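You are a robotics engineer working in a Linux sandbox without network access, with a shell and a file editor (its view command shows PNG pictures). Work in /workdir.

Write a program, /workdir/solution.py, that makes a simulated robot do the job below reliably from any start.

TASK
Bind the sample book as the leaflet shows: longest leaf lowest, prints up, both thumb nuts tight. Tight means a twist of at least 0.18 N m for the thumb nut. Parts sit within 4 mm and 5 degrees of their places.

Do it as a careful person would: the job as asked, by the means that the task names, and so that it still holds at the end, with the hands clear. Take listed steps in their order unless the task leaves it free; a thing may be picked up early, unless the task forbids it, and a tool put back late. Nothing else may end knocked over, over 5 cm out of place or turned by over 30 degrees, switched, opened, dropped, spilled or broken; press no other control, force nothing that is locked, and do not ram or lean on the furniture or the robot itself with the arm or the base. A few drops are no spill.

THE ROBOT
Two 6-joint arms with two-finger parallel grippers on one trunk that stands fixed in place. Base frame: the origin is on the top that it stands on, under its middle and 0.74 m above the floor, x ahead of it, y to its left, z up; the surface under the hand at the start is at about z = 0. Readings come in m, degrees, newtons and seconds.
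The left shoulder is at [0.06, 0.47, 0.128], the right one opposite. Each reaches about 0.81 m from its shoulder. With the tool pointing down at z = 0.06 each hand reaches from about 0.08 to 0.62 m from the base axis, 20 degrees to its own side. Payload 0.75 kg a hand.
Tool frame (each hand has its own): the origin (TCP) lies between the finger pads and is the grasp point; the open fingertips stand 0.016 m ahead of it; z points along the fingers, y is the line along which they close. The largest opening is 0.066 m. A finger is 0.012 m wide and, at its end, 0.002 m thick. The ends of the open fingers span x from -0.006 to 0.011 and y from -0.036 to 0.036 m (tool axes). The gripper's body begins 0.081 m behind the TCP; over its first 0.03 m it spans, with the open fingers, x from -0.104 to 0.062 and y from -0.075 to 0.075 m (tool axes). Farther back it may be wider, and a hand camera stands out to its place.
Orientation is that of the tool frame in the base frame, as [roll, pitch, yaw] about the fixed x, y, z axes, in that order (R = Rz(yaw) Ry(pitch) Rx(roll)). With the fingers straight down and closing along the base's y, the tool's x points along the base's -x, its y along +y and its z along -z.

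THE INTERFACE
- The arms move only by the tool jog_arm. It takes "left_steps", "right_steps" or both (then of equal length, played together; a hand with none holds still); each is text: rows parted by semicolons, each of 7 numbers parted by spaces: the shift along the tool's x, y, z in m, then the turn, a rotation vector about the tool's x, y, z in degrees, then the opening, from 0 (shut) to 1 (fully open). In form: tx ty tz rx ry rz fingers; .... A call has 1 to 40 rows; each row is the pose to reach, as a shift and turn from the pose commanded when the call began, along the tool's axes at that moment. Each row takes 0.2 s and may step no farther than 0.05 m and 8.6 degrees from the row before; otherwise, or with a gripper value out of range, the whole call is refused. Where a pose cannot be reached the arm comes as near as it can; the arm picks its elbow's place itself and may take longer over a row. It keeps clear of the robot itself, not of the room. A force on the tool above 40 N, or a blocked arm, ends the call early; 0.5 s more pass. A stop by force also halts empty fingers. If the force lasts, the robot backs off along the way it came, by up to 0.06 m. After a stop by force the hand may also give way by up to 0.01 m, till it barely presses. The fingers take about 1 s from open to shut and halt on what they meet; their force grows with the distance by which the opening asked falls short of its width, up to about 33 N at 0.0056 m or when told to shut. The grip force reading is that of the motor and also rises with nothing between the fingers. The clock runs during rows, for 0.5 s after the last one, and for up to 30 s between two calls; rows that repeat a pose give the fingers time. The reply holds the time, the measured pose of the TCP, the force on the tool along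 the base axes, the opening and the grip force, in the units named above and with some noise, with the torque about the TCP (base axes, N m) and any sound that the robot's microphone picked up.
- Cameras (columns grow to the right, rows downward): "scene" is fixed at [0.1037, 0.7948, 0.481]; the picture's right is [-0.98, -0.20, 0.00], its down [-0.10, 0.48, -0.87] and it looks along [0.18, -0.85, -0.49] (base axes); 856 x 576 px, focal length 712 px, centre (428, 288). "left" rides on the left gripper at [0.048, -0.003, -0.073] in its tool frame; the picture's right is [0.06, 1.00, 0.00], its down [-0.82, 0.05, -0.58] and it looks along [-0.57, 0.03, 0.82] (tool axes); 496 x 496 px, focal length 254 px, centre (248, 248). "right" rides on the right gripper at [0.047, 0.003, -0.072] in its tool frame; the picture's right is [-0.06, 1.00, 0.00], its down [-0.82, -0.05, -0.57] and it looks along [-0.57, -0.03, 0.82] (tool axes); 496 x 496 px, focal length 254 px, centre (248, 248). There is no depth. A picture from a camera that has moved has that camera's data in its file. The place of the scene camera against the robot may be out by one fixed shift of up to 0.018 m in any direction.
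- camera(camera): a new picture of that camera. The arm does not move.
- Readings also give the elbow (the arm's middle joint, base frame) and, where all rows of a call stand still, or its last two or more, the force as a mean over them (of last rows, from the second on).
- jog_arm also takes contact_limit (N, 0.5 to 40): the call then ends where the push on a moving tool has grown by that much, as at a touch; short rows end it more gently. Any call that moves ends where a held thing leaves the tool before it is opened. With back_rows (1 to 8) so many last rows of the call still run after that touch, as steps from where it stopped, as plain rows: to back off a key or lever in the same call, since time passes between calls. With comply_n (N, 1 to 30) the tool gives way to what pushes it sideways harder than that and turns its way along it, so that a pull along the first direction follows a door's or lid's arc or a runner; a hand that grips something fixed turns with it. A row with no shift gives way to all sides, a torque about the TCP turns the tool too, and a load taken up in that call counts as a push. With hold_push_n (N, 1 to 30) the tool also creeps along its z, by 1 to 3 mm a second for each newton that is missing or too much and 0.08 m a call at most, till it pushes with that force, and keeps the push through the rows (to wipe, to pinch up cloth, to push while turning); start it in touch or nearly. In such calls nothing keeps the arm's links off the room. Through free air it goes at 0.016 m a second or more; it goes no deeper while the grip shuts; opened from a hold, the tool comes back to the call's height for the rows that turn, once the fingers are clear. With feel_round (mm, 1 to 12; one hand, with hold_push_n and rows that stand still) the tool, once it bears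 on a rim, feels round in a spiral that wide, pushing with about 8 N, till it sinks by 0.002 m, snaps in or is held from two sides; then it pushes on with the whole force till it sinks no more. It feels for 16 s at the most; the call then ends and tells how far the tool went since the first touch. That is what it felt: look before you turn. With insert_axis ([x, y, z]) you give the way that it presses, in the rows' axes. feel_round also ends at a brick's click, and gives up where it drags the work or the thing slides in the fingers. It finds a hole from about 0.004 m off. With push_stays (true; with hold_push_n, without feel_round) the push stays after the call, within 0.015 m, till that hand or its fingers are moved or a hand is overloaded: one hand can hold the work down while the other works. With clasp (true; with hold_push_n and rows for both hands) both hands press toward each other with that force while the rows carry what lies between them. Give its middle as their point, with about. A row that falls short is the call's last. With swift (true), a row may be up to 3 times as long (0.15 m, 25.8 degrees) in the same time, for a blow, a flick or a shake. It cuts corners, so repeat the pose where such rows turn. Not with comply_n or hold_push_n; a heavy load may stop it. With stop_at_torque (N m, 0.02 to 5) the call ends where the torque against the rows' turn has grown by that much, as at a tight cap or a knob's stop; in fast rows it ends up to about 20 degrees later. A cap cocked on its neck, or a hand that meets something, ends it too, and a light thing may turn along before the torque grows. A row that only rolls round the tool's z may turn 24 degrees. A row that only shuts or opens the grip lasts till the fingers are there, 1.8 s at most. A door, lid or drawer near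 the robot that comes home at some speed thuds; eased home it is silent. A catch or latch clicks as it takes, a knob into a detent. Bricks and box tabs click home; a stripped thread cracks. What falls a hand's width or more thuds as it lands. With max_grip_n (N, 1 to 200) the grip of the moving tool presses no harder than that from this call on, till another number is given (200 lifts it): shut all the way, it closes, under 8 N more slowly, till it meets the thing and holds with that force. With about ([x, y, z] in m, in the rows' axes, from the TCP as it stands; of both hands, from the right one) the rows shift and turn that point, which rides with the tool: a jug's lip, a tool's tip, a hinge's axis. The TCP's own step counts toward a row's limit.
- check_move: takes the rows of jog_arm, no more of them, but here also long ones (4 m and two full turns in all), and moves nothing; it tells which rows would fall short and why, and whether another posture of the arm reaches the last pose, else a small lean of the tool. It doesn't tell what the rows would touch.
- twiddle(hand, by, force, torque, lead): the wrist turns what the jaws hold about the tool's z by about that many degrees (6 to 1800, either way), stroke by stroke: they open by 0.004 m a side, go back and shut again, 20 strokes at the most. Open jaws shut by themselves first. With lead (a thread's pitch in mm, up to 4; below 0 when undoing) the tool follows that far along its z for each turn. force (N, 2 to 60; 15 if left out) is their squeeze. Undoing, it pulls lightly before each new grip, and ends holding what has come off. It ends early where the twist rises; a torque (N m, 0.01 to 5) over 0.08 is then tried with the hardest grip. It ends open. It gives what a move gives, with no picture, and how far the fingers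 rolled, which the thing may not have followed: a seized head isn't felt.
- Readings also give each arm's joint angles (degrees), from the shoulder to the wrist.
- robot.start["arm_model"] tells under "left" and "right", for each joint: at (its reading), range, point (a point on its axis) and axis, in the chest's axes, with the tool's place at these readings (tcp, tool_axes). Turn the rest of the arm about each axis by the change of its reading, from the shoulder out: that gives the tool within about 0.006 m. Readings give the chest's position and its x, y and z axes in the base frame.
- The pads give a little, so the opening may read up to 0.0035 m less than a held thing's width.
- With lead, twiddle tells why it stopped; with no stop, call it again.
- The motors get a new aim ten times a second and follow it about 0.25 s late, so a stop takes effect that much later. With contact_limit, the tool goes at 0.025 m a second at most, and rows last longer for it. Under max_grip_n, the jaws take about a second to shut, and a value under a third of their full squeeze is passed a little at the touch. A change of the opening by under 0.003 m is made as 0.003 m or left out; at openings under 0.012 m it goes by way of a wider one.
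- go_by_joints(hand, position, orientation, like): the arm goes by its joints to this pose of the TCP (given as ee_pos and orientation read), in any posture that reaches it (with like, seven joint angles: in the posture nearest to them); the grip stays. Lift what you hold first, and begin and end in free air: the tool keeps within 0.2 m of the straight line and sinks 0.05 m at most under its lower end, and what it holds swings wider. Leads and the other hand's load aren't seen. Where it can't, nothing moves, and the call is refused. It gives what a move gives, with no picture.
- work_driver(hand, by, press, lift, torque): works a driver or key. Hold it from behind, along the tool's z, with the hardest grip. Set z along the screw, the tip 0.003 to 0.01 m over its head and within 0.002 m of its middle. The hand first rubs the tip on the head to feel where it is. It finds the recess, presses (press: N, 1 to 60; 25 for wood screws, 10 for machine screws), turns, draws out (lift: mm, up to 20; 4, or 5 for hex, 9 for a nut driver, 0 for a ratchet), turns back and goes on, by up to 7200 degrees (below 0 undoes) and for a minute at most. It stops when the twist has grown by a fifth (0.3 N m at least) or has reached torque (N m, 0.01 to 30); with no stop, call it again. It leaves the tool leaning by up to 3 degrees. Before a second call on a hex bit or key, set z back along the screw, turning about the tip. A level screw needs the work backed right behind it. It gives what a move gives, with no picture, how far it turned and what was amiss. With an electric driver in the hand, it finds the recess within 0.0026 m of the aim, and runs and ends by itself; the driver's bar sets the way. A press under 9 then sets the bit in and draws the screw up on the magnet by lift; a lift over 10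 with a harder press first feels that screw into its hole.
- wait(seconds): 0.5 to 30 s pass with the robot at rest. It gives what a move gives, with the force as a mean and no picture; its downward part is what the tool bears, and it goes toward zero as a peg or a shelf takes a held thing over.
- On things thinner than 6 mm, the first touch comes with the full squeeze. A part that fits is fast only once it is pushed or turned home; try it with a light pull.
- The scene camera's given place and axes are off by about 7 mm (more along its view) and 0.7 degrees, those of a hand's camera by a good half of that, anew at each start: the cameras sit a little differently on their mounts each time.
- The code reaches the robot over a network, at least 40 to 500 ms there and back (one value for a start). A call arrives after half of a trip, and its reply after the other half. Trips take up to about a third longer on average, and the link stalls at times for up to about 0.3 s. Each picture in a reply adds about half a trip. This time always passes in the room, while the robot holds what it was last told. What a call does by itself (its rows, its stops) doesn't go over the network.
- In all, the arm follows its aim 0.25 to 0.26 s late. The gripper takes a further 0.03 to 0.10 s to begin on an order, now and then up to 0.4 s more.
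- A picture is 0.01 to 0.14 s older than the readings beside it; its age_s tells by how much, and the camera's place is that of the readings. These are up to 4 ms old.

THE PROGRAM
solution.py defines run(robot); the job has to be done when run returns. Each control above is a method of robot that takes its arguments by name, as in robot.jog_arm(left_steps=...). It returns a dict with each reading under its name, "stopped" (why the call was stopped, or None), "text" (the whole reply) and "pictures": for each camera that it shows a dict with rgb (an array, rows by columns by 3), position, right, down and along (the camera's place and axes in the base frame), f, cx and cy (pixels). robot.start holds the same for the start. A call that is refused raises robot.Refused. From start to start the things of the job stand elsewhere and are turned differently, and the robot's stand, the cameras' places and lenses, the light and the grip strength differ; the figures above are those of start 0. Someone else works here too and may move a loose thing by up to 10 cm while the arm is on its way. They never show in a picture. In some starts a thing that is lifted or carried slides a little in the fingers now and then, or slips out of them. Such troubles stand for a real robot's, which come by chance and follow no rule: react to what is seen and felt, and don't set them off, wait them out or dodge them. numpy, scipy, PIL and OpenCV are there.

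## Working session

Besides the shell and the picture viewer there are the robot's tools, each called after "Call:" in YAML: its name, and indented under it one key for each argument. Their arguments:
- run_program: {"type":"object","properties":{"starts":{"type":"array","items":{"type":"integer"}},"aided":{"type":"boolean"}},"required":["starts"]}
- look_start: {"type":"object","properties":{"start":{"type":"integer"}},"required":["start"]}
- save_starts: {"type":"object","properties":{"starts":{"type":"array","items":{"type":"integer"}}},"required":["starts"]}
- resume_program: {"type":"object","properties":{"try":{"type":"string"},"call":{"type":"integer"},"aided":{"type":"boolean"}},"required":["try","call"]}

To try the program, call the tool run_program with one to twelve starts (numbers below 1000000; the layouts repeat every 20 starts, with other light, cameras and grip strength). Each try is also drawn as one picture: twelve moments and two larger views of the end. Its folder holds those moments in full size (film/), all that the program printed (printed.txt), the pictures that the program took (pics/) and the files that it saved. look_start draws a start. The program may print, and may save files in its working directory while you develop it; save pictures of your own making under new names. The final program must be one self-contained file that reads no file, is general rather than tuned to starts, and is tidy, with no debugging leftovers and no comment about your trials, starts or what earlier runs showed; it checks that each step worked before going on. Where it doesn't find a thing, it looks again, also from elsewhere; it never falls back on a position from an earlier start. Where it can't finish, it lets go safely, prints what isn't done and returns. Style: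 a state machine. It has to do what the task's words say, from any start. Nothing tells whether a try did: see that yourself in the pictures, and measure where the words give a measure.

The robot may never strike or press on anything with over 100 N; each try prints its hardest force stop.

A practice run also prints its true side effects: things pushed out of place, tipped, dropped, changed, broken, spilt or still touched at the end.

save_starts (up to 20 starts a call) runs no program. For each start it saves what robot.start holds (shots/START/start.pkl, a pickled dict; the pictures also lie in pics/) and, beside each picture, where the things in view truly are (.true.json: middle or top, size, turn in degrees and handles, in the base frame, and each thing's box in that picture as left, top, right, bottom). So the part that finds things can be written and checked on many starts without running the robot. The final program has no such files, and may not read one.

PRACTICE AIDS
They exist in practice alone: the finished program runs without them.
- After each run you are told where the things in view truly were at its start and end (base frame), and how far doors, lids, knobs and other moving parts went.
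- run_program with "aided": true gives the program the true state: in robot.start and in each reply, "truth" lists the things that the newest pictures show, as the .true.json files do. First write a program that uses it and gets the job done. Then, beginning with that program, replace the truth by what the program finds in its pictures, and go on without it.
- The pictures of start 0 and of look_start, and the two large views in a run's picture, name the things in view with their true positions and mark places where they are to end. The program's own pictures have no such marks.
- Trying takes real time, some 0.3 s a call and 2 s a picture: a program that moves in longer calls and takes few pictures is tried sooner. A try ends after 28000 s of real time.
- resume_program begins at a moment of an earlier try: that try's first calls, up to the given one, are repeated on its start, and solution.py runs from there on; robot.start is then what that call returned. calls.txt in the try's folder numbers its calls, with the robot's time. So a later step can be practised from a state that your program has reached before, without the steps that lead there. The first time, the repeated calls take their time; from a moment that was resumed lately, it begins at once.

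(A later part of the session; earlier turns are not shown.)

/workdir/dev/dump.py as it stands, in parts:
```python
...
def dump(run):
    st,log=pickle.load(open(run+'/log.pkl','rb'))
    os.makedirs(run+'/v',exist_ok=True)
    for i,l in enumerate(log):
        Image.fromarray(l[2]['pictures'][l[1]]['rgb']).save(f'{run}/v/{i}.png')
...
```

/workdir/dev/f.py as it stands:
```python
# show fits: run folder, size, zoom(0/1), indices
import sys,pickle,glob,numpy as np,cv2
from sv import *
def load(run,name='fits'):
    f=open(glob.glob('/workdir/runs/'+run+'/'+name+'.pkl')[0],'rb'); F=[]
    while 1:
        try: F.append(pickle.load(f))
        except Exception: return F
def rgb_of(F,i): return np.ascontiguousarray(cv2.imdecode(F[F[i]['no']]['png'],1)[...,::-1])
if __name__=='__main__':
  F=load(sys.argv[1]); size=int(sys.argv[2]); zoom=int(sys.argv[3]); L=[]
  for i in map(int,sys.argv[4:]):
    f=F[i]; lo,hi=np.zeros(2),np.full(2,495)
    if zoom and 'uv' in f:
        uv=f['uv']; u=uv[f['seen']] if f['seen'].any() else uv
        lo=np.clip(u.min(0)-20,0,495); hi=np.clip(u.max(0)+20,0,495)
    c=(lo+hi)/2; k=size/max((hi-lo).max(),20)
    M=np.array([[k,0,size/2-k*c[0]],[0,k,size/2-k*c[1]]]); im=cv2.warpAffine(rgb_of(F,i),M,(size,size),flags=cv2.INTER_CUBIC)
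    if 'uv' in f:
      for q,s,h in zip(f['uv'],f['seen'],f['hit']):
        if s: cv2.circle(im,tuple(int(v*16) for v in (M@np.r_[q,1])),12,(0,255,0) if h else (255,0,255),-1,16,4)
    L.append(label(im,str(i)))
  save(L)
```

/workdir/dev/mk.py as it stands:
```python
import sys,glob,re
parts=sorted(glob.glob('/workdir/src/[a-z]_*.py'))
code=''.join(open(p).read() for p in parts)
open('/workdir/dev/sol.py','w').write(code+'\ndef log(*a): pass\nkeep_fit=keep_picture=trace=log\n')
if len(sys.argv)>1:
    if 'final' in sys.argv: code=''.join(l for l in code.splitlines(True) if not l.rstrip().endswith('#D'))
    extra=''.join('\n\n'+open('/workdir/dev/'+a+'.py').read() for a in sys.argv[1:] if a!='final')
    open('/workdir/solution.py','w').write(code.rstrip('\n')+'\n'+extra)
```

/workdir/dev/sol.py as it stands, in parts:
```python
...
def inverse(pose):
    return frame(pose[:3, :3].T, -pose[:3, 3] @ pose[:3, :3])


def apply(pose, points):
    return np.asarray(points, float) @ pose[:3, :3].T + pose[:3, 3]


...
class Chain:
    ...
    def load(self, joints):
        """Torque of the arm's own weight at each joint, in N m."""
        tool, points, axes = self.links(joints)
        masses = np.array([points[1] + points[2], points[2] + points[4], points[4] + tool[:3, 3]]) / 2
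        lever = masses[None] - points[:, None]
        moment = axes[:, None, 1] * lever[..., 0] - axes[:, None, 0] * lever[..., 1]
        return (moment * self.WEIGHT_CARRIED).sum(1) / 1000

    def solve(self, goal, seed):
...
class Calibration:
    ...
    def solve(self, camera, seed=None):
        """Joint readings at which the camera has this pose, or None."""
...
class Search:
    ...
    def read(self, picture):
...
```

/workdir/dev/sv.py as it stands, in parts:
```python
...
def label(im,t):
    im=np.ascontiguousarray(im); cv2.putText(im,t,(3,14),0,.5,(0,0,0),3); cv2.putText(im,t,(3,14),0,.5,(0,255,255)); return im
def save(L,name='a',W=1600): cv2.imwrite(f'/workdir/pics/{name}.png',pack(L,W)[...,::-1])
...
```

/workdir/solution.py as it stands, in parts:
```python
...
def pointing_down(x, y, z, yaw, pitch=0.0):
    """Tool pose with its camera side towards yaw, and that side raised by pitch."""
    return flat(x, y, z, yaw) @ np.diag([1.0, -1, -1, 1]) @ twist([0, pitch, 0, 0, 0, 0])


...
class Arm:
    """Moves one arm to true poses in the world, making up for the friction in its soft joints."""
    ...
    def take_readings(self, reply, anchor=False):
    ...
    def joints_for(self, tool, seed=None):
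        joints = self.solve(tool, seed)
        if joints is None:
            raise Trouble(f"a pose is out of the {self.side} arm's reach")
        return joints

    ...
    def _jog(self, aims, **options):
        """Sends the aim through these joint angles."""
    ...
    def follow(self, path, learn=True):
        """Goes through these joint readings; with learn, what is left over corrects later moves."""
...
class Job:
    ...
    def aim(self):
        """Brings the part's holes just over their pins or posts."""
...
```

View /workdir/runs/018_start49/film.png

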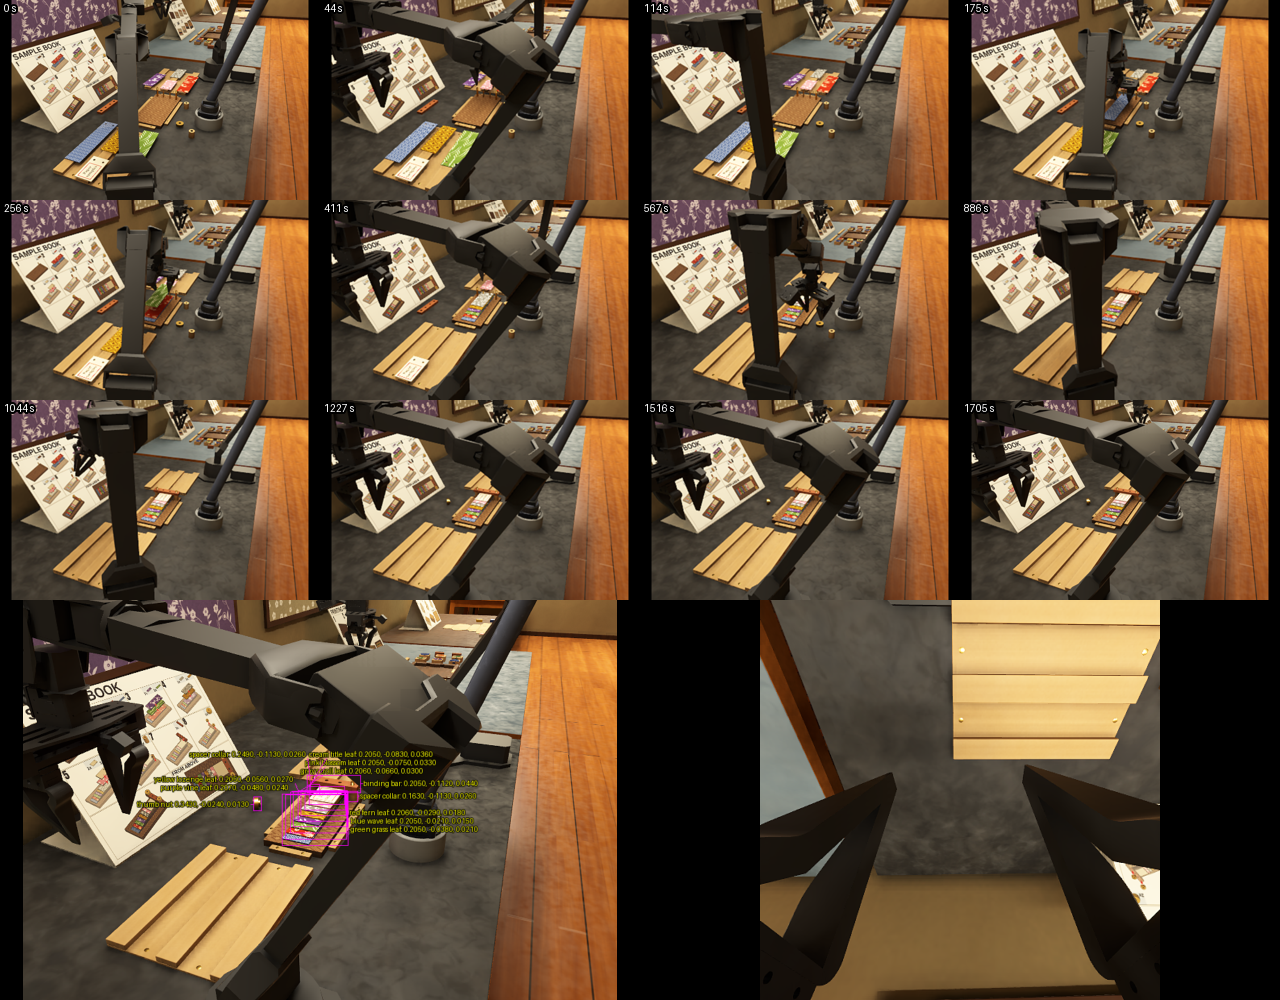

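```bash
cd /workdir/dev; export OMP_NUM_THREADS=1 OPENBLAS_NUM_THREADS=1; python3 f.py 018_start49 496 0 156 157 158 159 242 244; cat sv.py ut.py
```

```text
import pickle,sys,numpy as np,cv2
def pack(L,W=1600):
    o=np.zeros((4000,W,3),np.uint8); x=y=h=0
    for a in L:
        if x+a.shape[1]>W: x=0;y+=h;h=0
        o[y:y+a.shape[0],x:x+a.shape[1]]=a; x+=a.shape[1]+2; h=max(h,a.shape[0]+2)
    return o[:y+h]
def label(im,t):
    im=np.ascontiguousarray(im); cv2.putText(im,t,(3,14),0,.5,(0,0,0),3); cv2.putText(im,t,(3,14),0,.5,(0,255,255)); return im
def save(L,name='a',W=1600): cv2.imwrite(f'/workdir/pics/{name}.png',pack(L,W)[...,::-1])
if __name__=='__main__':
    O,T,shots,_=pickle.load(open(sys.argv[1]+'/shots.pkl','rb')); sc=float(sys.argv[2])
    save([label(cv2.resize(s['rgb'],None,fx=sc,fy=sc,interpolation=cv2.INTER_AREA),f"{i} {s['side'][0]} {s['tag']}") for i,s in enumerate(shots) if s['tag'] in sys.argv[3:]])
from sol import *
from sv import *
import pickle,glob,time,sys
np.set_printoptions(suppress=True,linewidth=170,precision=2)
def mkpic(s,mount=None):
    p=Picture(dict(rgb=s['rgb'],f=253.9,cx=248,cy=248),s['camera']); p.hide_fingers(s['camera']@inverse(CAMERA_MOUNTS[s['side']] if mount is None else mount),s['width']); return p
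def part_of(t):
    P=make_parts(); n=t['name']
    for p in P:
        if p.name in n.split(): return p
def true_pose(t,O):
    p=part_of(t); c=np.array(t['centre'])*1e3-O; T=flat(c[0],c[1],t['foot_top_z'][0]*1e3,t['yaw']+(90 if p.kind=='bar' else 0))
    return T@shifted(-(p.low[0]+p.high[0])/2)
def draw(fit,size=260,pad=14,sel=None,text=''):
    p=fit.picture; uv=p.project(apply(fit.pose,fit.outline.mean(1))); u=uv[fit.seen] if fit.seen.any() else uv
    if sel is not None: u=u[sel]
    lo=np.clip(u.min(0)-pad,0,495); hi=np.clip(u.max(0)+pad,0,495); c=(lo+hi)/2; k=size/max((hi-lo).max(),20)
    M=np.array([[k,0,size/2-k*c[0]],[0,k,size/2-k*c[1]]]); im=cv2.warpAffine(p.rgb.astype(np.uint8),M,(size,size),flags=cv2.INTER_CUBIC)
    for q,s,h in zip(uv,fit.seen,fit.hit):
        if s: cv2.circle(im,tuple(int(v*16) for v in (M@np.r_[q,1])),14,(0,255,0) if h else (255,0,255),-1,16,4)
    return label(im,text)
```

View /workdir/pics/a.png

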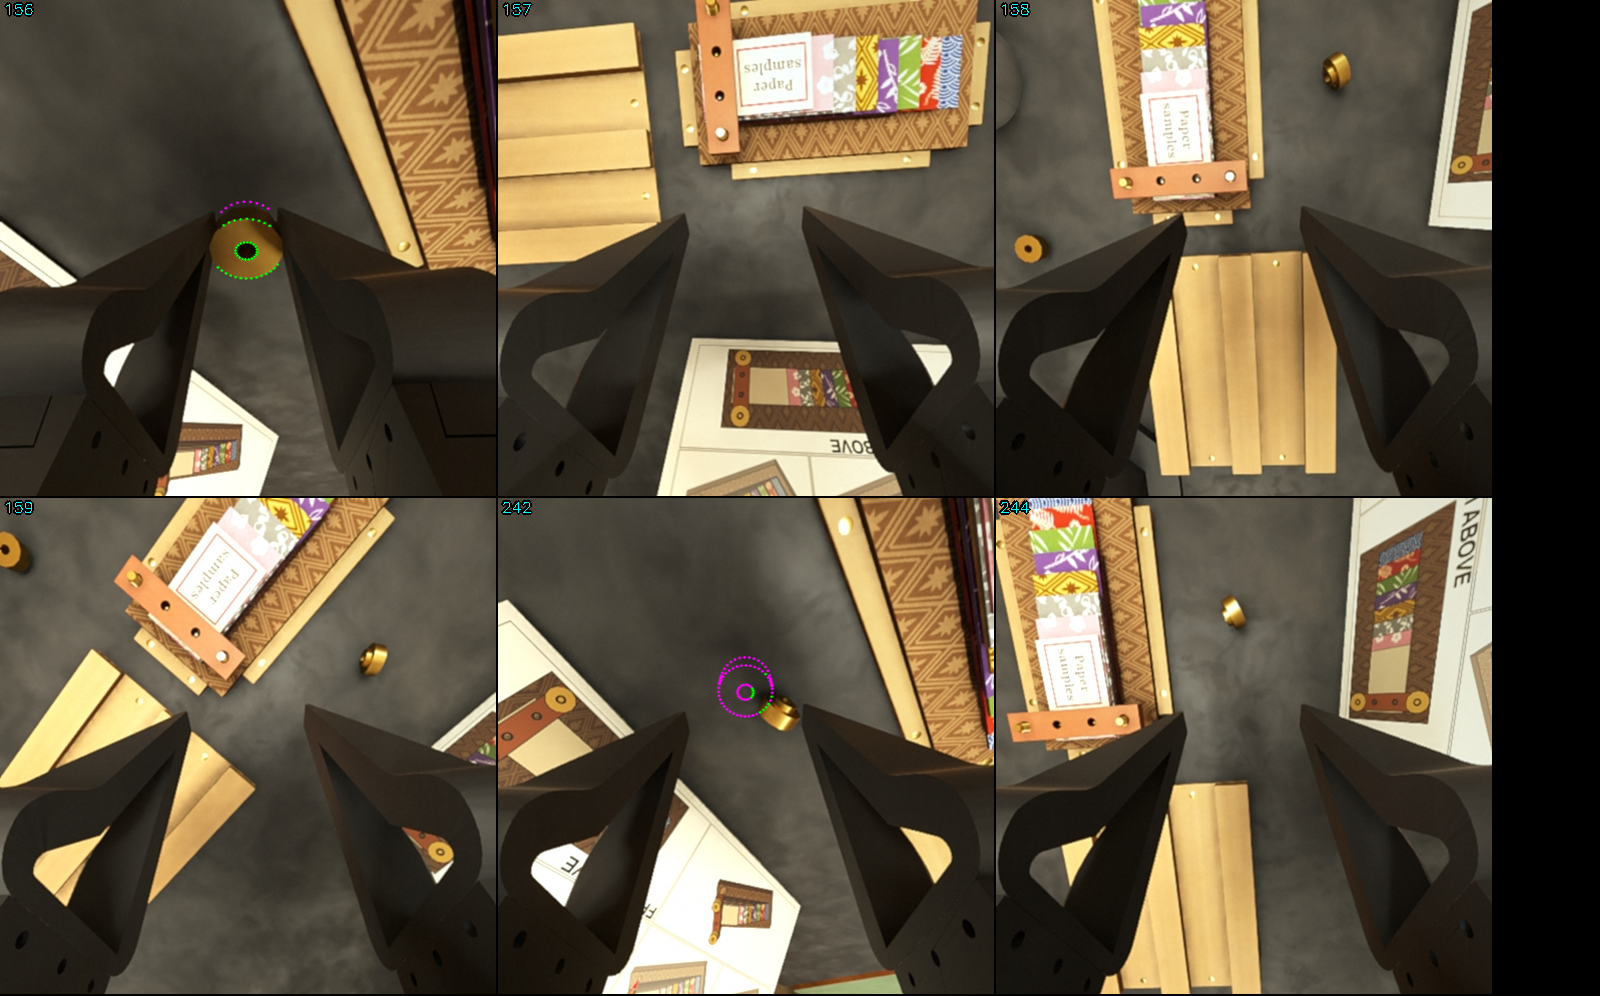

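```bash
cd /workdir/dev; export OMP_NUM_THREADS=1 OPENBLAS_NUM_THREADS=1; cat > z1.py <<'E'
from f import *
import sol
F=load('018_start49'); L=[]
P=np.array([137.,-3,13])
for i in list(range(157,272)):
    f=F[i]
    if f['no']!=i: continue
    s=sol.apply(sol.inverse(f['camera']),P); uv=f['focal']*s[:2]/s[2]+247.5
    if s[2]<10 or not((uv>15).all() and (uv<480).all()) or s[2]>300 and i>190: continue
    k=5*s[2]/250*1.0; size=196
    M=np.array([[k,0,size/2-k*uv[0]],[0,k,size/2-k*uv[1]]]); L.append(label(cv2.warpAffine(rgb_of(F,i),M,(size,size),flags=cv2.INTER_CUBIC),str(i)))
save(L)
E
python3 z1.py; grep -h -i "nut" ../shots/0/pics/*scene*.true.json | head; python3 - <<'E'
import json,glob
for f in glob.glob('/workdir/shots/*/pics/*scene*true.json')[:1]:
    for t in json.load(open(f)):
        if isinstance(t,dict) and ('nut' in t['name'] or 'collar' in t['name']): print(t)
E
```

```text
{"time_s": 0.0, "things": [{"name": "blue wave leaf", "centre": [0.376, 0.269, 0.016], "size": [0.212, 0.054, 0.003], "yaw": -84.0, "tilt": 0, "foot_top_z": [0.014, 0.017], "box": [218, 342, 325, 475]}, {"name": "red fern leaf", "centre": [0.211, -0.283, 0.016], "size": [0.194, 0.054, 0.003], "yaw": -93.0, "tilt": 0, "foot_top_z": [0.014, 0.017], "box": [466, 184, 511, 233]}, {"name": "green grass leaf", "centre": [0.22, 0.249, 0.016], "size": [0.176, 0.054, 0.003], "yaw": 91.0, "tilt": 0, "foot_top_z": [0.014, 0.017], "box": [383, 354, 464, 468]}, {"name": "purple vine leaf", "centre": [0.378, -0.266, 0.016], "size": [0.158, 0.054, 0.003], "yaw": -89.0, "tilt": 0, "foot_top_z": [0.014, 0.017], "box": [367, 185, 418, 225]}, {"name": "yellow lozenge leaf", "centre": [0.295, 0.215, 0.016], "size": [0.14, 0.054, 0.003], "yaw": -90.0, "tilt": 0, "foot_top_z": [0.014, 0.017], "box": [322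, 340, 404, 423]}, {"name": "grey scroll leaf", "centre": [0.295, -0.395, 0.016], "size": [0.122, 0.054, 0.003], "yaw": -90.0, "tilt": 0, "foot_top_z": [0.014, 0.017], "box": [434, 167, 474, 194]}, {"name": "pink blossom leaf", "centre": [0.292, -0.253, 0.016], "size": [0.104, 0.054, 0.003], "yaw": 93.0, "tilt": 0, "foot_top_z": [0.014, 0.017], "box": [423, 197, 462, 225]}, {"name": "cream title leaf", "centre": [0.295, 0.361, 0.016], "size": [0.086, 0.054, 0.003], "yaw": -90.0, "tilt": 0, "foot_top_z": [0.014, 0.017], "box": [279, 437, 365, 512]}, {"name": "binding bar", "centre": [0.466, 0.114, 0.005], "size": [0.024, 0.112, 0.01], "yaw": 170.0, "tilt": 0, "foot_top_z": [0.0, 0.01], "box": [222, 297, 288, 351]}, {"name": "spacer collar", "centre": [0.354, -0.095, 0.012], "size": [0.02, 0.02, 0.025], "yaw": 103.0, "tilt": 0, "foot_top_z": [0.0, 0.025], "box": [376, 241, 390, 262]}, {"name": "spacer collar", "centre": [0.162, 0.059, 0.012], "size": [0.02, 0.02, 0.025], "yaw": -29.0, "tilt": 0, "foot_top_z": [0.0, 0.025], "box": [494, 305, 510, 330]}, {"name": "thumb nut", "centre": [0.483, -0.061, 0.007], "size": [0.028, 0.028, 0.014], "yaw": 174.0, "tilt": 0, "foot_top_z": [0.0, 0.014], "box": [283, 250, 303, 265]}, {"name": "sample book back", "centre": [0.255, -0.02, 0.028], "size": [0.236, 0.116, 0.057], "yaw": -90.0, "tilt": 0, "foot_top_z": [0.0, 0.057], "box": [377, 221, 492, 339]}, {"name": "sample book leaflet", "centre": [0.622, -0.043, 0.133], "size": [0.42, 0.193, 0.265], "yaw": -90.0, "tilt": 0, "foot_top_z": [0.0, 0.265], "box": [20, 48, 309, 344]}]}Traceback (most recent call last):
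  File "/workdir/dev/z1.py", line 6, in <module>
    f=F[i]
      ~^^^
IndexError: list index out of range
```

View /workdir/pics/a.png

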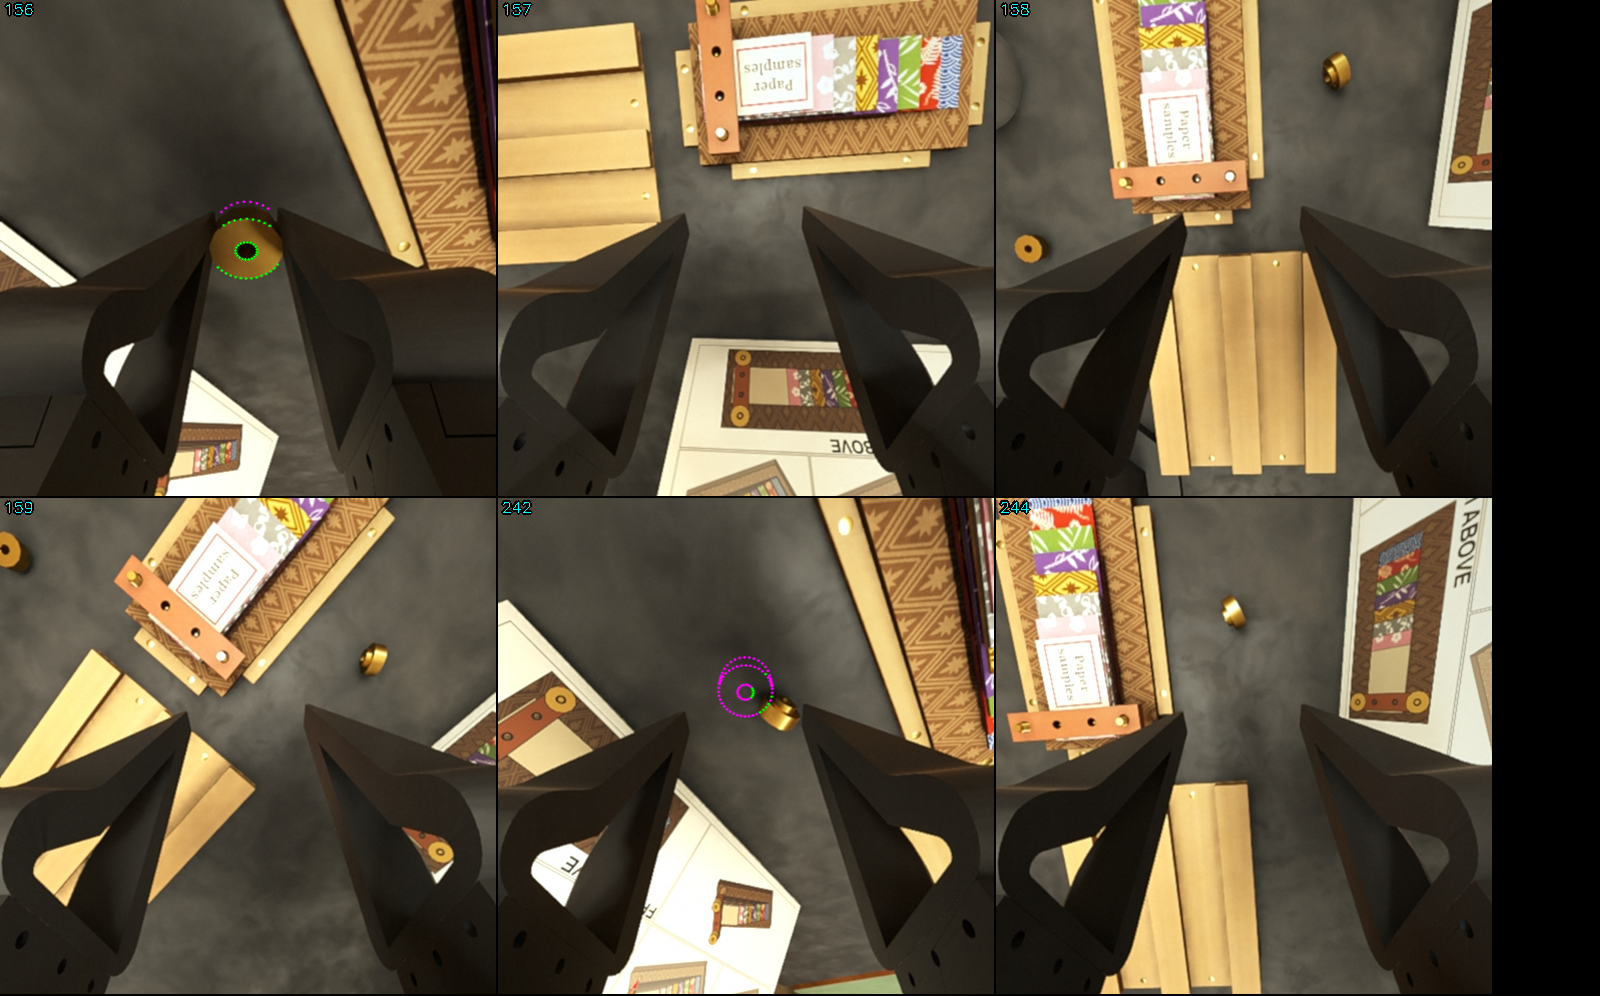

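```bash
cd /workdir/dev; export OMP_NUM_THREADS=1 OPENBLAS_NUM_THREADS=1; sed -i 's/range(157,272)/range(157,len(F))/' z1.py; python3 z1.py
```

```text
(no output)
```

View /workdir/pics/a.png

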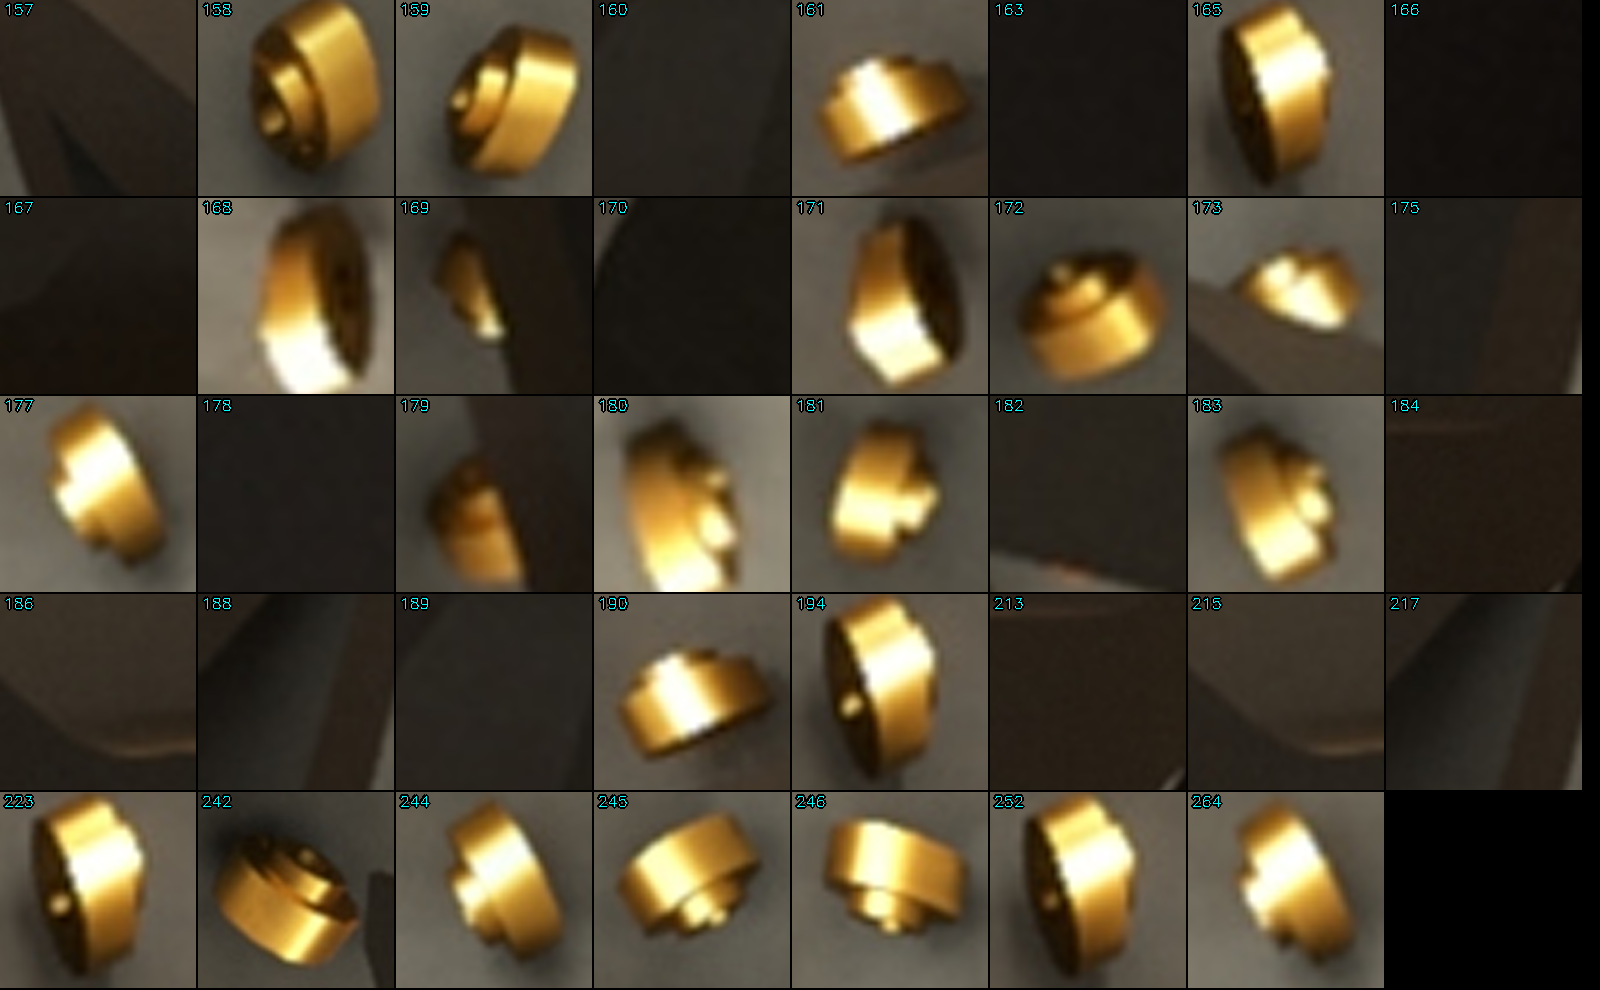

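```bash
cd /workdir/dev; export OMP_NUM_THREADS=1 OPENBLAS_NUM_THREADS=1; cd ../runs; grep -l "left the tool" */calls.txt */printed.txt */log.txt 2>/dev/null | cut -d/ -f1 | sort -u; for r in 017_* 018_*; do echo == $r; grep -n "TROUBLE\|SOUND\|STOPPED" $r/log.txt | cut -c1-200; done
```

```text
016_start41
016_start50
017_start50
018_start49
018_start53
== 017_start41
299:TROUBLE grip the collar is not in the fingers as it should be [62.1, 19.2]
304:TROUBLE aim the collar is not in the fingers as it should be [62.1, 19.2]
321:TROUBLE aim the collar is not in the fingers as it should be [62.1, 17.6]
326:TROUBLE aim the collar is not in the fingers as it should be [62.1, 17.6]
343:TROUBLE aim the collar is not in the fingers as it should be [62.1, 18.9]
348:TROUBLE aim the collar is not in the fingers as it should be [62.1, 18.9]
362:TROUBLE grip the collar is not in the fingers as it should be [62.1, 17.9]
== 017_start50
128:   STOPPED call 142 stopped in row 16 (left hand): the held thing left the tool; the commanded pose is now the measured one
129:TROUBLE aim the left arm was stopped (stopped in row 16 (left hand): the held thing left the tool; the commanded pose is now the measured one) [0.0, 61.9]
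227:TROUBLE slide_on the yellow leaf does not go on [53.0, 61.9]
363:TROUBLE aim the collar is not in the fingers as it should be [17.8, 61.9]
368:TROUBLE aim the collar is not in the fingers as it should be [17.8, 61.9]
385:TROUBLE aim the collar is not in the fingers as it should be [17.8, 61.9]
390:TROUBLE aim the collar is not in the fingers as it should be [17.8, 61.9]
417:TROUBLE slide_on the collar is not in the fingers as it should be [17.8, 61.9]
451:TROUBLE slide_on the collar is not in the fingers as it should be [17.8, 61.9]
468:TROUBLE aim the collar is not in the fingers as it should be [17.8, 61.9]
== 018_start46
313:TROUBLE slide_on the cream leaf does not go on [52.900000000000006, 61.9]
410:TROUBLE slide_on the collar does not go on [61.9, 18.0]
575:TROUBLE start_nut the nut has missed its post [61.9, 25.2]
== 018_start47
371:TROUBLE slide_on the collar is not in the fingers as it should be [62.0, 17.8]
467:TROUBLE reach the nut is not where it was [37.400000000000006, 47.7]
== 018_start49
299:TROUBLE slide_on the cream leaf does not go on [53.3, 62.199999999999996]
481:   STOPPED call 423 stopped in row 19 (right hand): the held thing left the tool; the commanded pose is now the measured one
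482:TROUBLE aim the right arm was stopped (stopped in row 19 (right hand): the held thing left the tool; the commanded pose is now the measured one) [38.1, 0.0]
519:TROUBLE reach the nut is not where it was [38.1, 47.4]
556:TROUBLE reach the nut is not where it was [38.1, 47.4]
593:TROUBLE reach the nut is not where it was [38.1, 47.4]
626:TROUBLE choose no hand can bring the nut [38.1, 47.4]
629:TROUBLE choose no hand can bring the nut [38.1, 47.4]
632:TROUBLE choose no hand can bring the nut [38.1, 47.4]
== 018_start52
272:TROUBLE reach the cream leaf is not where it was [65.9, 62.199999999999996]
303:TROUBLE search the cream leaf was not found [65.9, 62.199999999999996]
334:TROUBLE search the cream leaf was not found [65.9, 62.199999999999996]
== 018_start53
111:   STOPPED call 102 stopped in row 4 (left hand): the held thing left the tool; the commanded pose is now the measured one
112:TROUBLE grip the left arm was stopped (stopped in row 4 (left hand): the held thing left the tool; the commanded pose is now the measured one) [35.0, 62.199999999999996]
== 018_start58
484:TROUBLE run_down the book back's print was not found [46.199999999999996, 31.8]
491:TROUBLE inspect the book back's print was not found [46.5, 31.8]
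499:TROUBLE run_down the book back's print was not found [46.5, 31.8]
506:TROUBLE inspect the book back's print was not found [46.5, 31.8]
514:TROUBLE run_down the book back's print was not found [46.5, 31.8]
521:TROUBLE inspect the book back's print was not found [46.5, 31.8]
529:TROUBLE run_down the book back's print was not found [46.5, 31.8]
```

```bash
cd /workdir/dev; export OMP_NUM_THREADS=1 OPENBLAS_NUM_THREADS=1; cd ../runs; for r in 016_start41 016_start50 017_start50 018_start53; do echo == $r; n=$(grep -n "left the tool" $r/log.txt | head -1 | cut -d: -f1); sed -n "$((n-12)),$((n+22))p" $r/log.txt | cut -c1-150; done; grep -n "left the tool" 016*/log.txt | cut -c1-120
```

```text
== 016_start41
   picture 6 [ 69.02 -85.92 337.94]
   picture 7 [-54.72 -47.79 338.05]
   found collar 0.97 [-197.22 -247.98    0.48] yaw -0 tilt 0
== choose call 41 t 98
PLAN blue leaf left yaw 0 tilt 14 [125.54 184.77  16.37] -90 [  0. -92.  14.] -90
== reach call 41 t 98
   fit 8 blue leaf r0.73 b0.76 p1.00 v1.00 e1.00 h0.88 [ 0.01  0.57  0.17  1.24  0.16 -0.93]
   miss [-0.58 -0.25  0.53 -0.51  0.94 19.46]
   fit 9 blue leaf r0.69 b0.79 p1.00 v1.00 e1.00 h0.90 [-0.03  0.05  0.03  0.13  0.13 -0.07]
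   miss [ 0.02 -0.39  0.07  2.35 -0.89  1.  ]
== grip call 48 t 125
   grip width 53.1 [ 0.12  0.21 -0.3  -0.8   0.31 -0.85]
   STOPPED call 50 stopped in row 4 (left hand): the held thing left the tool; the commanded pose is now the measured one
TROUBLE grip the left arm was stopped (stopped in row 4 (left hand): the held thing left the tool; the commanded pose is now the measured one) [39.0, 
== recover call 50 t 129
Traceback (most recent call last):
  File "solution.py", line 1642, in run
    try: Job(Rec(robot)).run()
         ~~~~~~~~~~~~~~~~~~~^^
  File "solution.py", line 1292, in run
    trace(self, state)  #D
    ~~~~~^^^^^^^^^^^^^
  File "solution.py", line 1640, in trace
    r=job.robot; log('==',state.__name__,'call',r.n,'t %.0f'%r.last['time_s']); pickle.dump((r.n,freeze(job,state)),STATEF); STATEF.flush()
                                                                                ~~~~~~~~~~~^^^^^^^^^^^^^^^^^^^^^^^^^^^^^^^^
_pickle.PicklingError: Can't pickle <class '<run_path>.Job'>: import of module '<run_path>' failed

== 016_start50
   print 10689 m 1.1 shift [-0.11  0.34 -0.87] [0.02 0.01 0.07]
   fit 44 red leaf r0.73 b0.76 p0.82 v1.00 e1.00 h0.94 [-0.11 -0.05  0.14 -0.35  0.55  1.79]
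  seat [-0.11 -0.05  0.14 -0.35  0.55  1.79]
== choose call 130 t 306
PLAN green leaf left yaw 0 tilt 14 [-38.13 330.94  16.01] 91 [  0. -92.  20.] -90
== reach call 130 t 306
   fit 45 green leaf r0.86 b0.93 p1.00 v1.00 e1.00 h0.73 [-0.34  0.22  0.5  -0.42 -0.1  -0.35]
   miss [ 0.17 -0.4  -0.89 -2.81 -1.06 17.  ]
   fit 46 green leaf r0.94 b0.93 p1.00 v1.00 e1.00 h0.71 [ 0.26  0.12  0.01  0.03 -0.38 -0.75]
   miss [-0.28  0.12  0.18  0.47  1.64  0.59]
== grip call 138 t 326
   grip width 53.0 [-0.09  0.12  0.73 -1.03 -0.74 -0.6 ]
   STOPPED call 140 stopped in row 4 (left hand): the held thing left the tool; the commanded pose is now the measured one
TROUBLE grip the left arm was stopped (stopped in row 4 (left hand): the held thing left the tool; the commanded pose is now the measured one) [21.1, 
== recover call 140 t 330
Traceback (most recent call last):
  File "solution.py", line 1642, in run
    try: Job(Rec(robot)).run()
         ~~~~~~~~~~~~~~~~~~~^^
  File "solution.py", line 1292, in run
    trace(self, state)  #D
    ~~~~~^^^^^^^^^^^^^
  File "solution.py", line 1640, in trace
    r=job.robot; log('==',state.__name__,'call',r.n,'t %.0f'%r.last['time_s']); pickle.dump((r.n,freeze(job,state)),STATEF); STATEF.flush()
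                                                                                ~~~~~~~~~~~^^^^^^^^^^^^^^^^^^^^^^^^^^^^^^^^
_pickle.PicklingError: Can't pickle <class '<run_path>.Job'>: import of module '<run_path>' failed

== 017_start50
  seat [-0.15  0.14 -1.31  0.18  0.8   0.84]
== choose call 129 t 300
PLAN green leaf left yaw 0 tilt 14 [-37.81 332.71  15.25] 91 [  0. -92.  20.] -90
== reach call 129 t 300
   fit 41 green leaf r0.87 b0.93 p1.00 v1.00 e1.00 h0.73 [ 0.19  0.06  0.39 -1.63 -0.57  0.  ]
   miss [ 0.14 -0.4  -0.21 -0.06  2.23 18.94]
   fit 42 green leaf r0.90 b0.97 p1.00 v1.00 e1.00 h0.72 [-0.14 -0.06  0.01 -0.28 -0.12 -0.16]
   miss [-0.22  0.19 -0.   -0.9  -1.01 -0.73]
== grip call 138 t 322
   grip width 53.0 [-0.01 -0.11  0.23  1.2   1.87  0.85]
   fit 43 green leaf r0.84 b0.93 p1.00 v0.89 e0.50 h0.69 [-0.05  0.33  0.4  -1.27  0.21 -1.16]
== aim call 141 t 326
   STOPPED call 142 stopped in row 16 (left hand): the held thing left the tool; the commanded pose is now the measured one
TROUBLE aim the left arm was stopped (stopped in row 16 (left hand): the held thing left the tool; the commanded pose is now the measured one) [0.0, 6
== recover call 142 t 331
== choose call 144 t 334
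== search call 144 t 334
   picture 44 [ -2.45 138.62 249.25]
   found green leaf 0.77 [-53.11 179.13  18.1 ] yaw 157 tilt 3
== choose call 146 t 336
PLAN green leaf left yaw 0 tilt 14 [-53.11 179.13  18.1 ] 157 [  0. -92.  20.] -90
== reach call 146 t 336
   fit 45 green leaf r0.90 b0.93 p0.94 v1.00 e1.00 h0.77 [-0.46  0.23  0.15 -1.11  0.15 -1.18]
   miss [ 0.02  0.32 -0.08 -0.2  -0.27 17.33]
   fit 46 green leaf r0.90 b0.97 p0.90 v1.00 e1.00 h0.76 [-0.36 -0.06  0.05 -0.12  0.1  -0.21]
   miss [-0.16  0.06  0.21  0.92 -0.76 -0.29]
== grip call 153 t 345
   grip width 53.0 [-0.24 -0.15  0.16 -0.42  0.42  0.28]
   fit 47 green leaf r0.85 b0.97 p0.94 v0.83 e0.50 h0.75 [-0.23  0.08 -0.2   0.08 -0.19 -0.33]
== aim call 156 t 349
   print 1604 m 0.4 shift [-0.5  -0.21  0.15] [-0.02  0.   -0.04]
   fit 48 green leaf r0.90 b0.93 p1.00 v0.83 e0.50 h0.77 [ 0.02  0.01  0.    0.05 -0.03 -0.06]
  at [ 0.23  0.52  0.1  -0.57 -1.02 46.21] z 66.2 w 53.0
   print 3088 m 0.4 shift [-0.23  0.14  0.06] [ 0.02 -0.04 -0.02]
   fit 49 green leaf r0.84 b0.97 p1.00 v0.83 e0.50 h0.78 [ 0.11  0.01  0.04  0.02  0.04 -0.06]
== 018_start53
   print 10849 m 0.2 shift [-0.08 -0.04 -0.03] [ 0.   -0.   -0.06]
   fit 25 red leaf r0.86 b0.59 p1.00 v1.00 e1.00 h0.99 [ 0.21  0.04  1.69 -0.55  0.5   0.73]
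  seat [ 0.21  0.04  1.69 -0.55  0.5   0.73]
== choose call 93 t 180
PLAN green leaf left yaw 0 tilt 14 [-38.93 359.17  13.82] 86 [  0. -92.  20.] -90
== reach call 93 t 180
   fit 26 green leaf r0.85 b0.93 p0.99 v1.00 e1.00 h0.87 [ 0.26  0.67 -0.31 -4.15 -1.    1.92]
   miss [ 0.02  0.31 -0.05 -0.38  0.81 18.11]
   fit 27 green leaf r0.87 b0.93 p0.96 v1.00 e1.00 h0.86 [-0.24  0.07 -0.05 -0.07 -0.12 -0.31]
   miss [ 0.34 -0.06 -0.56  0.2  -0.26  0.05]
== grip call 100 t 198
   grip width 53.0 [-0.08 -0.09 -0.46  0.4  -0.6  -0.36]
   STOPPED call 102 stopped in row 4 (left hand): the held thing left the tool; the commanded pose is now the measured one
TROUBLE grip the left arm was stopped (stopped in row 4 (left hand): the held thing left the tool; the commanded pose is now the measured one) [35.0, 
== recover call 102 t 201
== choose call 104 t 204
== search call 104 t 204
   picture 28 [  9.63 349.24 246.76]
   found green leaf 0.86 [-37.91 358.71  16.  ] yaw 86 tilt 1
== choose call 106 t 208
PLAN green leaf left yaw 0 tilt 14 [-37.91 358.71  16.  ] 86 [  0. -92.  20.] -90
== reach call 106 t 208
   fit 29 green leaf r0.85 b0.93 p0.97 v1.00 e1.00 h0.88 [-0.14  0.85 -0.02 -2.51 -1.26 -0.08]
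   miss [ 0.33 -0.04 -0.19 -1.05  0.55 18.4 ]
   fit 30 green leaf r0.89 b0.93 p0.93 v1.00 e1.00 h0.86 [-0.03  0.14 -0.15 -0.37 -0.03 -0.6 ]
   miss [ 0.13  0.3  -0.03 -0.21  0.79 -1.  ]
== grip call 114 t 221
   grip width 53.0 [ 0.02  0.1   0.52 -1.29  0.73  1.6 ]
   fit 31 green leaf r0.86 b0.86 p0.92 v0.86 e0.50 h0.86 [ 0.3  -0.1  -0.67  1.05 -0.6  -1.21]
== aim call 117 t 224
   print 1348 m 0.2 shift [-0.18 -0.02  0.05] [0.   0.02 0.03]
   fit 32 green leaf r0.90 b0.90 p1.00 v0.84 e0.50 h0.88 [ 0.48 -2.29 -0.03  0.15 -0.01  1.22]
  at [ 0.38 -1.18 -0.3  -0.44  0.16 45.92] z 65.9 w 53.0
   print 2957 m 0.6 shift [-0.29 -0.08 -0.16] [0.02 0.01 0.04]
   fit 33 green leaf r0.86 b0.90 p1.00 v0.84 e0.50 h0.88 [ 0.07 -0.06  0.01 -0.03  0.02  0.16]
016_start41/log.txt:49:   STOPPED call 50 stopped in row 4 (left hand): the held thing left the tool; the commanded pose
016_start41/log.txt:50:TROUBLE grip the left arm was stopped (stopped in row 4 (left hand): the held thing left the tool
016_start50/log.txt:130:   STOPPED call 140 stopped in row 4 (left hand): the held thing left the tool; the commanded po
016_start50/log.txt:131:TROUBLE grip the left arm was stopped (stopped in row 4 (left hand): the held thing left the too
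```

```bash
cd /workdir/dev; cp ../solution.py sol018.py; cat > x1.py <<'E'
import pickle
def log(*a): pass
keep_fit=keep_picture=trace=log
def run(robot):
    rng=np.random.default_rng(0); out=[]
    arms=[Arm(robot,s) for s in('left','right')]
    for a in arms: a.follow([a.home])
    real=robot.jog_arm
    for a,P in ((arms[0],pointing_down(255,-112,130,180)),(arms[1],pointing_down(255,-112,130,180))):
        last={}
        class R:
            def jog_arm(s,**kw):
                r=robot.jog_arm(**kw); last['t']=r['time_s']; return r
        a.robot=R()
        a.follow([a.joints_for(P)]); c=a.aim.copy(); rec=[]
        def go(aims): a._jog(aims); rec.append(('jog',last['t'],[x.copy() for x in aims],a.joints.copy()))
        def wait(s):
            r=robot.wait(seconds=s); a.take_readings(r); rec.append(('wait',r['time_s'],[],a.joints.copy()))
        go([c])
        for s in (.5,.5,1,2,4,8): wait(s)
        go([c-1.5])
        for s in (.5,.5,1,2,4,8): wait(s)
        for k in range(70):
            step=rng.normal(size=6)*rng.choice([.15,.4,.9])-.15*(a.aim-c)
            go([a.aim+step])
            if k%3==0: wait(1.5)
        out.append((a.side,a.chain.load(a.joints),rec))
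        a.follow([a.home])
    pickle.dump(out,open('x1.pkl','wb'))
E
python3 mk.py x1; tail -5 ../solution.py
```

```text
            go([a.aim+step])
            if k%3==0: wait(1.5)
        out.append((a.side,a.chain.load(a.joints),rec))
        a.follow([a.home])
    pickle.dump(out,open('x1.pkl','wb'))
```

Call:
run_program:
  starts: [58,46]

```text
start 58: the program crashed; ended at 6 s after 2 calls; force stops 0; side effects: none; picture: runs/019_start58/film.png
truly, at the start (base frame, m): blue wave leaf middle [0.321, 0.324, 0.016], turned -93.0 degrees; red fern leaf middle [0.16, -0.235, 0.016], turned -90.0 degrees; green grass leaf middle [0.16, 0.309, 0.016], turned 91.0 degrees; purple vine leaf middle [0.336, -0.264, 0.016], turned -92.0 degrees; yellow lozenge leaf middle [0.241, 0.281, 0.016], turned -92.0 degrees; grey scroll leaf middle [0.248, -0.339, 0.016], turned -88.0 degrees; pink blossom leaf middle [0.25, -0.188, 0.016], turned 92.0 degrees; cream title leaf middle [0.245, 0.411, 0.016], turned -90.0 degrees; binding bar middle [0.326, 0.009, 0.005], turned -17.0 degrees; spacer collar middle [0.405, -0.004, 0.012], turned 166.0 degrees; spacer collar middle [0.312, 0.098, 0.012], turned -137.0 degrees; thumb nut middle [0.413, 0.119, 0.007], turned 8.0 degrees; thumb nut middle [0.51, -0.252, 0.007], turned 107.0 degrees; sample book leaflet middle [0.549, 0.004, 0.133], turned -92.0 degrees; sample book back middle [0.205, 0.03, 0.028], turned -90.0 degrees
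truly, at the end (base frame, m): blue wave leaf middle [0.321, 0.324, 0.016], turned -93.0 degrees; red fern leaf middle [0.16, -0.235, 0.016], turned -90.0 degrees; green grass leaf middle [0.16, 0.309, 0.016], turned 91.0 degrees; purple vine leaf middle [0.336, -0.264, 0.016], turned -92.0 degrees; yellow lozenge leaf middle [0.241, 0.281, 0.016], turned -92.0 degrees; grey scroll leaf middle [0.248, -0.339, 0.016], turned -88.0 degrees; pink blossom leaf middle [0.25, -0.188, 0.016], turned 92.0 degrees; cream title leaf middle [0.245, 0.411, 0.016], turned -90.0 degrees; binding bar middle [0.326, 0.009, 0.005], turned -17.0 degrees; spacer collar middle [0.405, -0.004, 0.012], turned 166.0 degrees; spacer collar middle [0.312, 0.098, 0.012], turned -137.0 degrees; thumb nut middle [0.413, 0.119, 0.007], turned 8.0 degrees; thumb nut middle [0.51, -0.252, 0.007], turned 107.0 degrees
Traceback (most recent call last):
  File "solution.py", line 1632, in run
    a.follow([a.joints_for(P)]); c=a.aim.copy(); rec=[]
              ~~~~~~~~~~~~^^^
  File "solution.py", line 285, in joints_for
    raise Trouble(f"a pose is out of the {self.side} arm's reach")
<run_path>.Trouble: a pose is out of the left arm's reach

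start 46: the program crashed; ended at 7 s after 2 calls; force stops 0; side effects: none; picture: runs/019_start46/film.png
truly, at the start (base frame, m): blue wave leaf middle [0.425, 0.231, 0.016], turned -89.0 degrees; red fern leaf middle [0.26, -0.335, 0.016], turned -90.0 degrees; green grass leaf middle [0.26, 0.19, 0.016], turned 90.0 degrees; purple vine leaf middle [0.43, -0.325, 0.016], turned -90.0 degrees; yellow lozenge leaf middle [0.345, 0.165, 0.016], turned -90.0 degrees; grey scroll leaf middle [0.35, -0.449, 0.016], turned -89.0 degrees; pink blossom leaf middle [0.344, -0.309, 0.016], turned 96.0 degrees; cream title leaf middle [0.345, 0.311, 0.016], turned -90.0 degrees; binding bar middle [0.45, -0.054, 0.005], turned 137.0 degrees; spacer collar middle [0.501, 0.025, 0.012], turned -174.0 degrees; spacer collar middle [0.181, 0.176, 0.012], turned -28.0 degrees; thumb nut middle [0.456, 0.055, 0.007], turned 92.0 degrees; thumb nut middle [0.479, -0.182, 0.007], turned 61.0 degrees; sample book back middle [0.305, -0.07, 0.028], turned -90.0 degrees; sample book leaflet middle [0.657, -0.085, 0.133], turned -89.0 degrees
truly, at the end (base frame, m): blue wave leaf middle [0.425, 0.231, 0.016], turned -89.0 degrees; red fern leaf middle [0.26, -0.335, 0.016], turned -90.0 degrees; green grass leaf middle [0.26, 0.19, 0.016], turned 90.0 degrees; purple vine leaf middle [0.43, -0.325, 0.016], turned -90.0 degrees; yellow lozenge leaf middle [0.345, 0.165, 0.016], turned -90.0 degrees; grey scroll leaf middle [0.35, -0.449, 0.016], turned -89.0 degrees; pink blossom leaf middle [0.344, -0.309, 0.016], turned 96.0 degrees; cream title leaf middle [0.345, 0.311, 0.016], turned -90.0 degrees; binding bar middle [0.45, -0.054, 0.005], turned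 137.0 degrees; spacer collar middle [0.501, 0.025, 0.012], turned -174.0 degrees; spacer collar middle [0.181, 0.176, 0.012], turned -28.0 degrees; thumb nut middle [0.456, 0.055, 0.007], turned 92.0 degrees; thumb nut middle [0.479, -0.182, 0.007], turned 61.0 degrees; sample book back middle [0.305, -0.07, 0.028], turned -90.0 degrees
Traceback (most recent call last):
  File "solution.py", line 1632, in run
    a.follow([a.joints_for(P)]); c=a.aim.copy(); rec=[]
              ~~~~~~~~~~~~^^^
  File "solution.py", line 285, in joints_for
    raise Trouble(f"a pose is out of the {self.side} arm's reach")
<run_path>.Trouble: a pose is out of the left arm's reach
```

```bash
cd /workdir/dev; python3 - <<'E'
s=open('x1.py').read()
s=s.replace("for a,P in ((arms[0],pointing_down(255,-112,130,180)),(arms[1],pointing_down(255,-112,130,180))):",
"PL=next(P for y in range(-110,100,10) for P in [pointing_down(240,y,130,90)] if (q:=arms[0].solve(P)) is not None and q[2]>42)\n    for a,P in ((arms[0],PL),(arms[1],pointing_down(255,-112,130,180))):")
open('x1.py','w').write(s)
E
python3 mk.py x1; python3 - <<'E'
from ut import *
class R: start=pickle.load(open('/workdir/shots/0/start.pkl','rb'))
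a=Arm(R,'left'); b=Arm(R,'right')
print(next((y,q) for y in range(-110,100,10) for P in [pointing_down(240,y,130,90)] if (q:=a.solve(P)) is not None and q[2]>42), b.solve(pointing_down(255,-112,130,180)))
E
```

```text
(-40, array([ 70.58,  40.83,  46.53,  -0.02,  92.68, -19.47])) [61.42 11.55 93.95  0.04 74.52 61.36]
```

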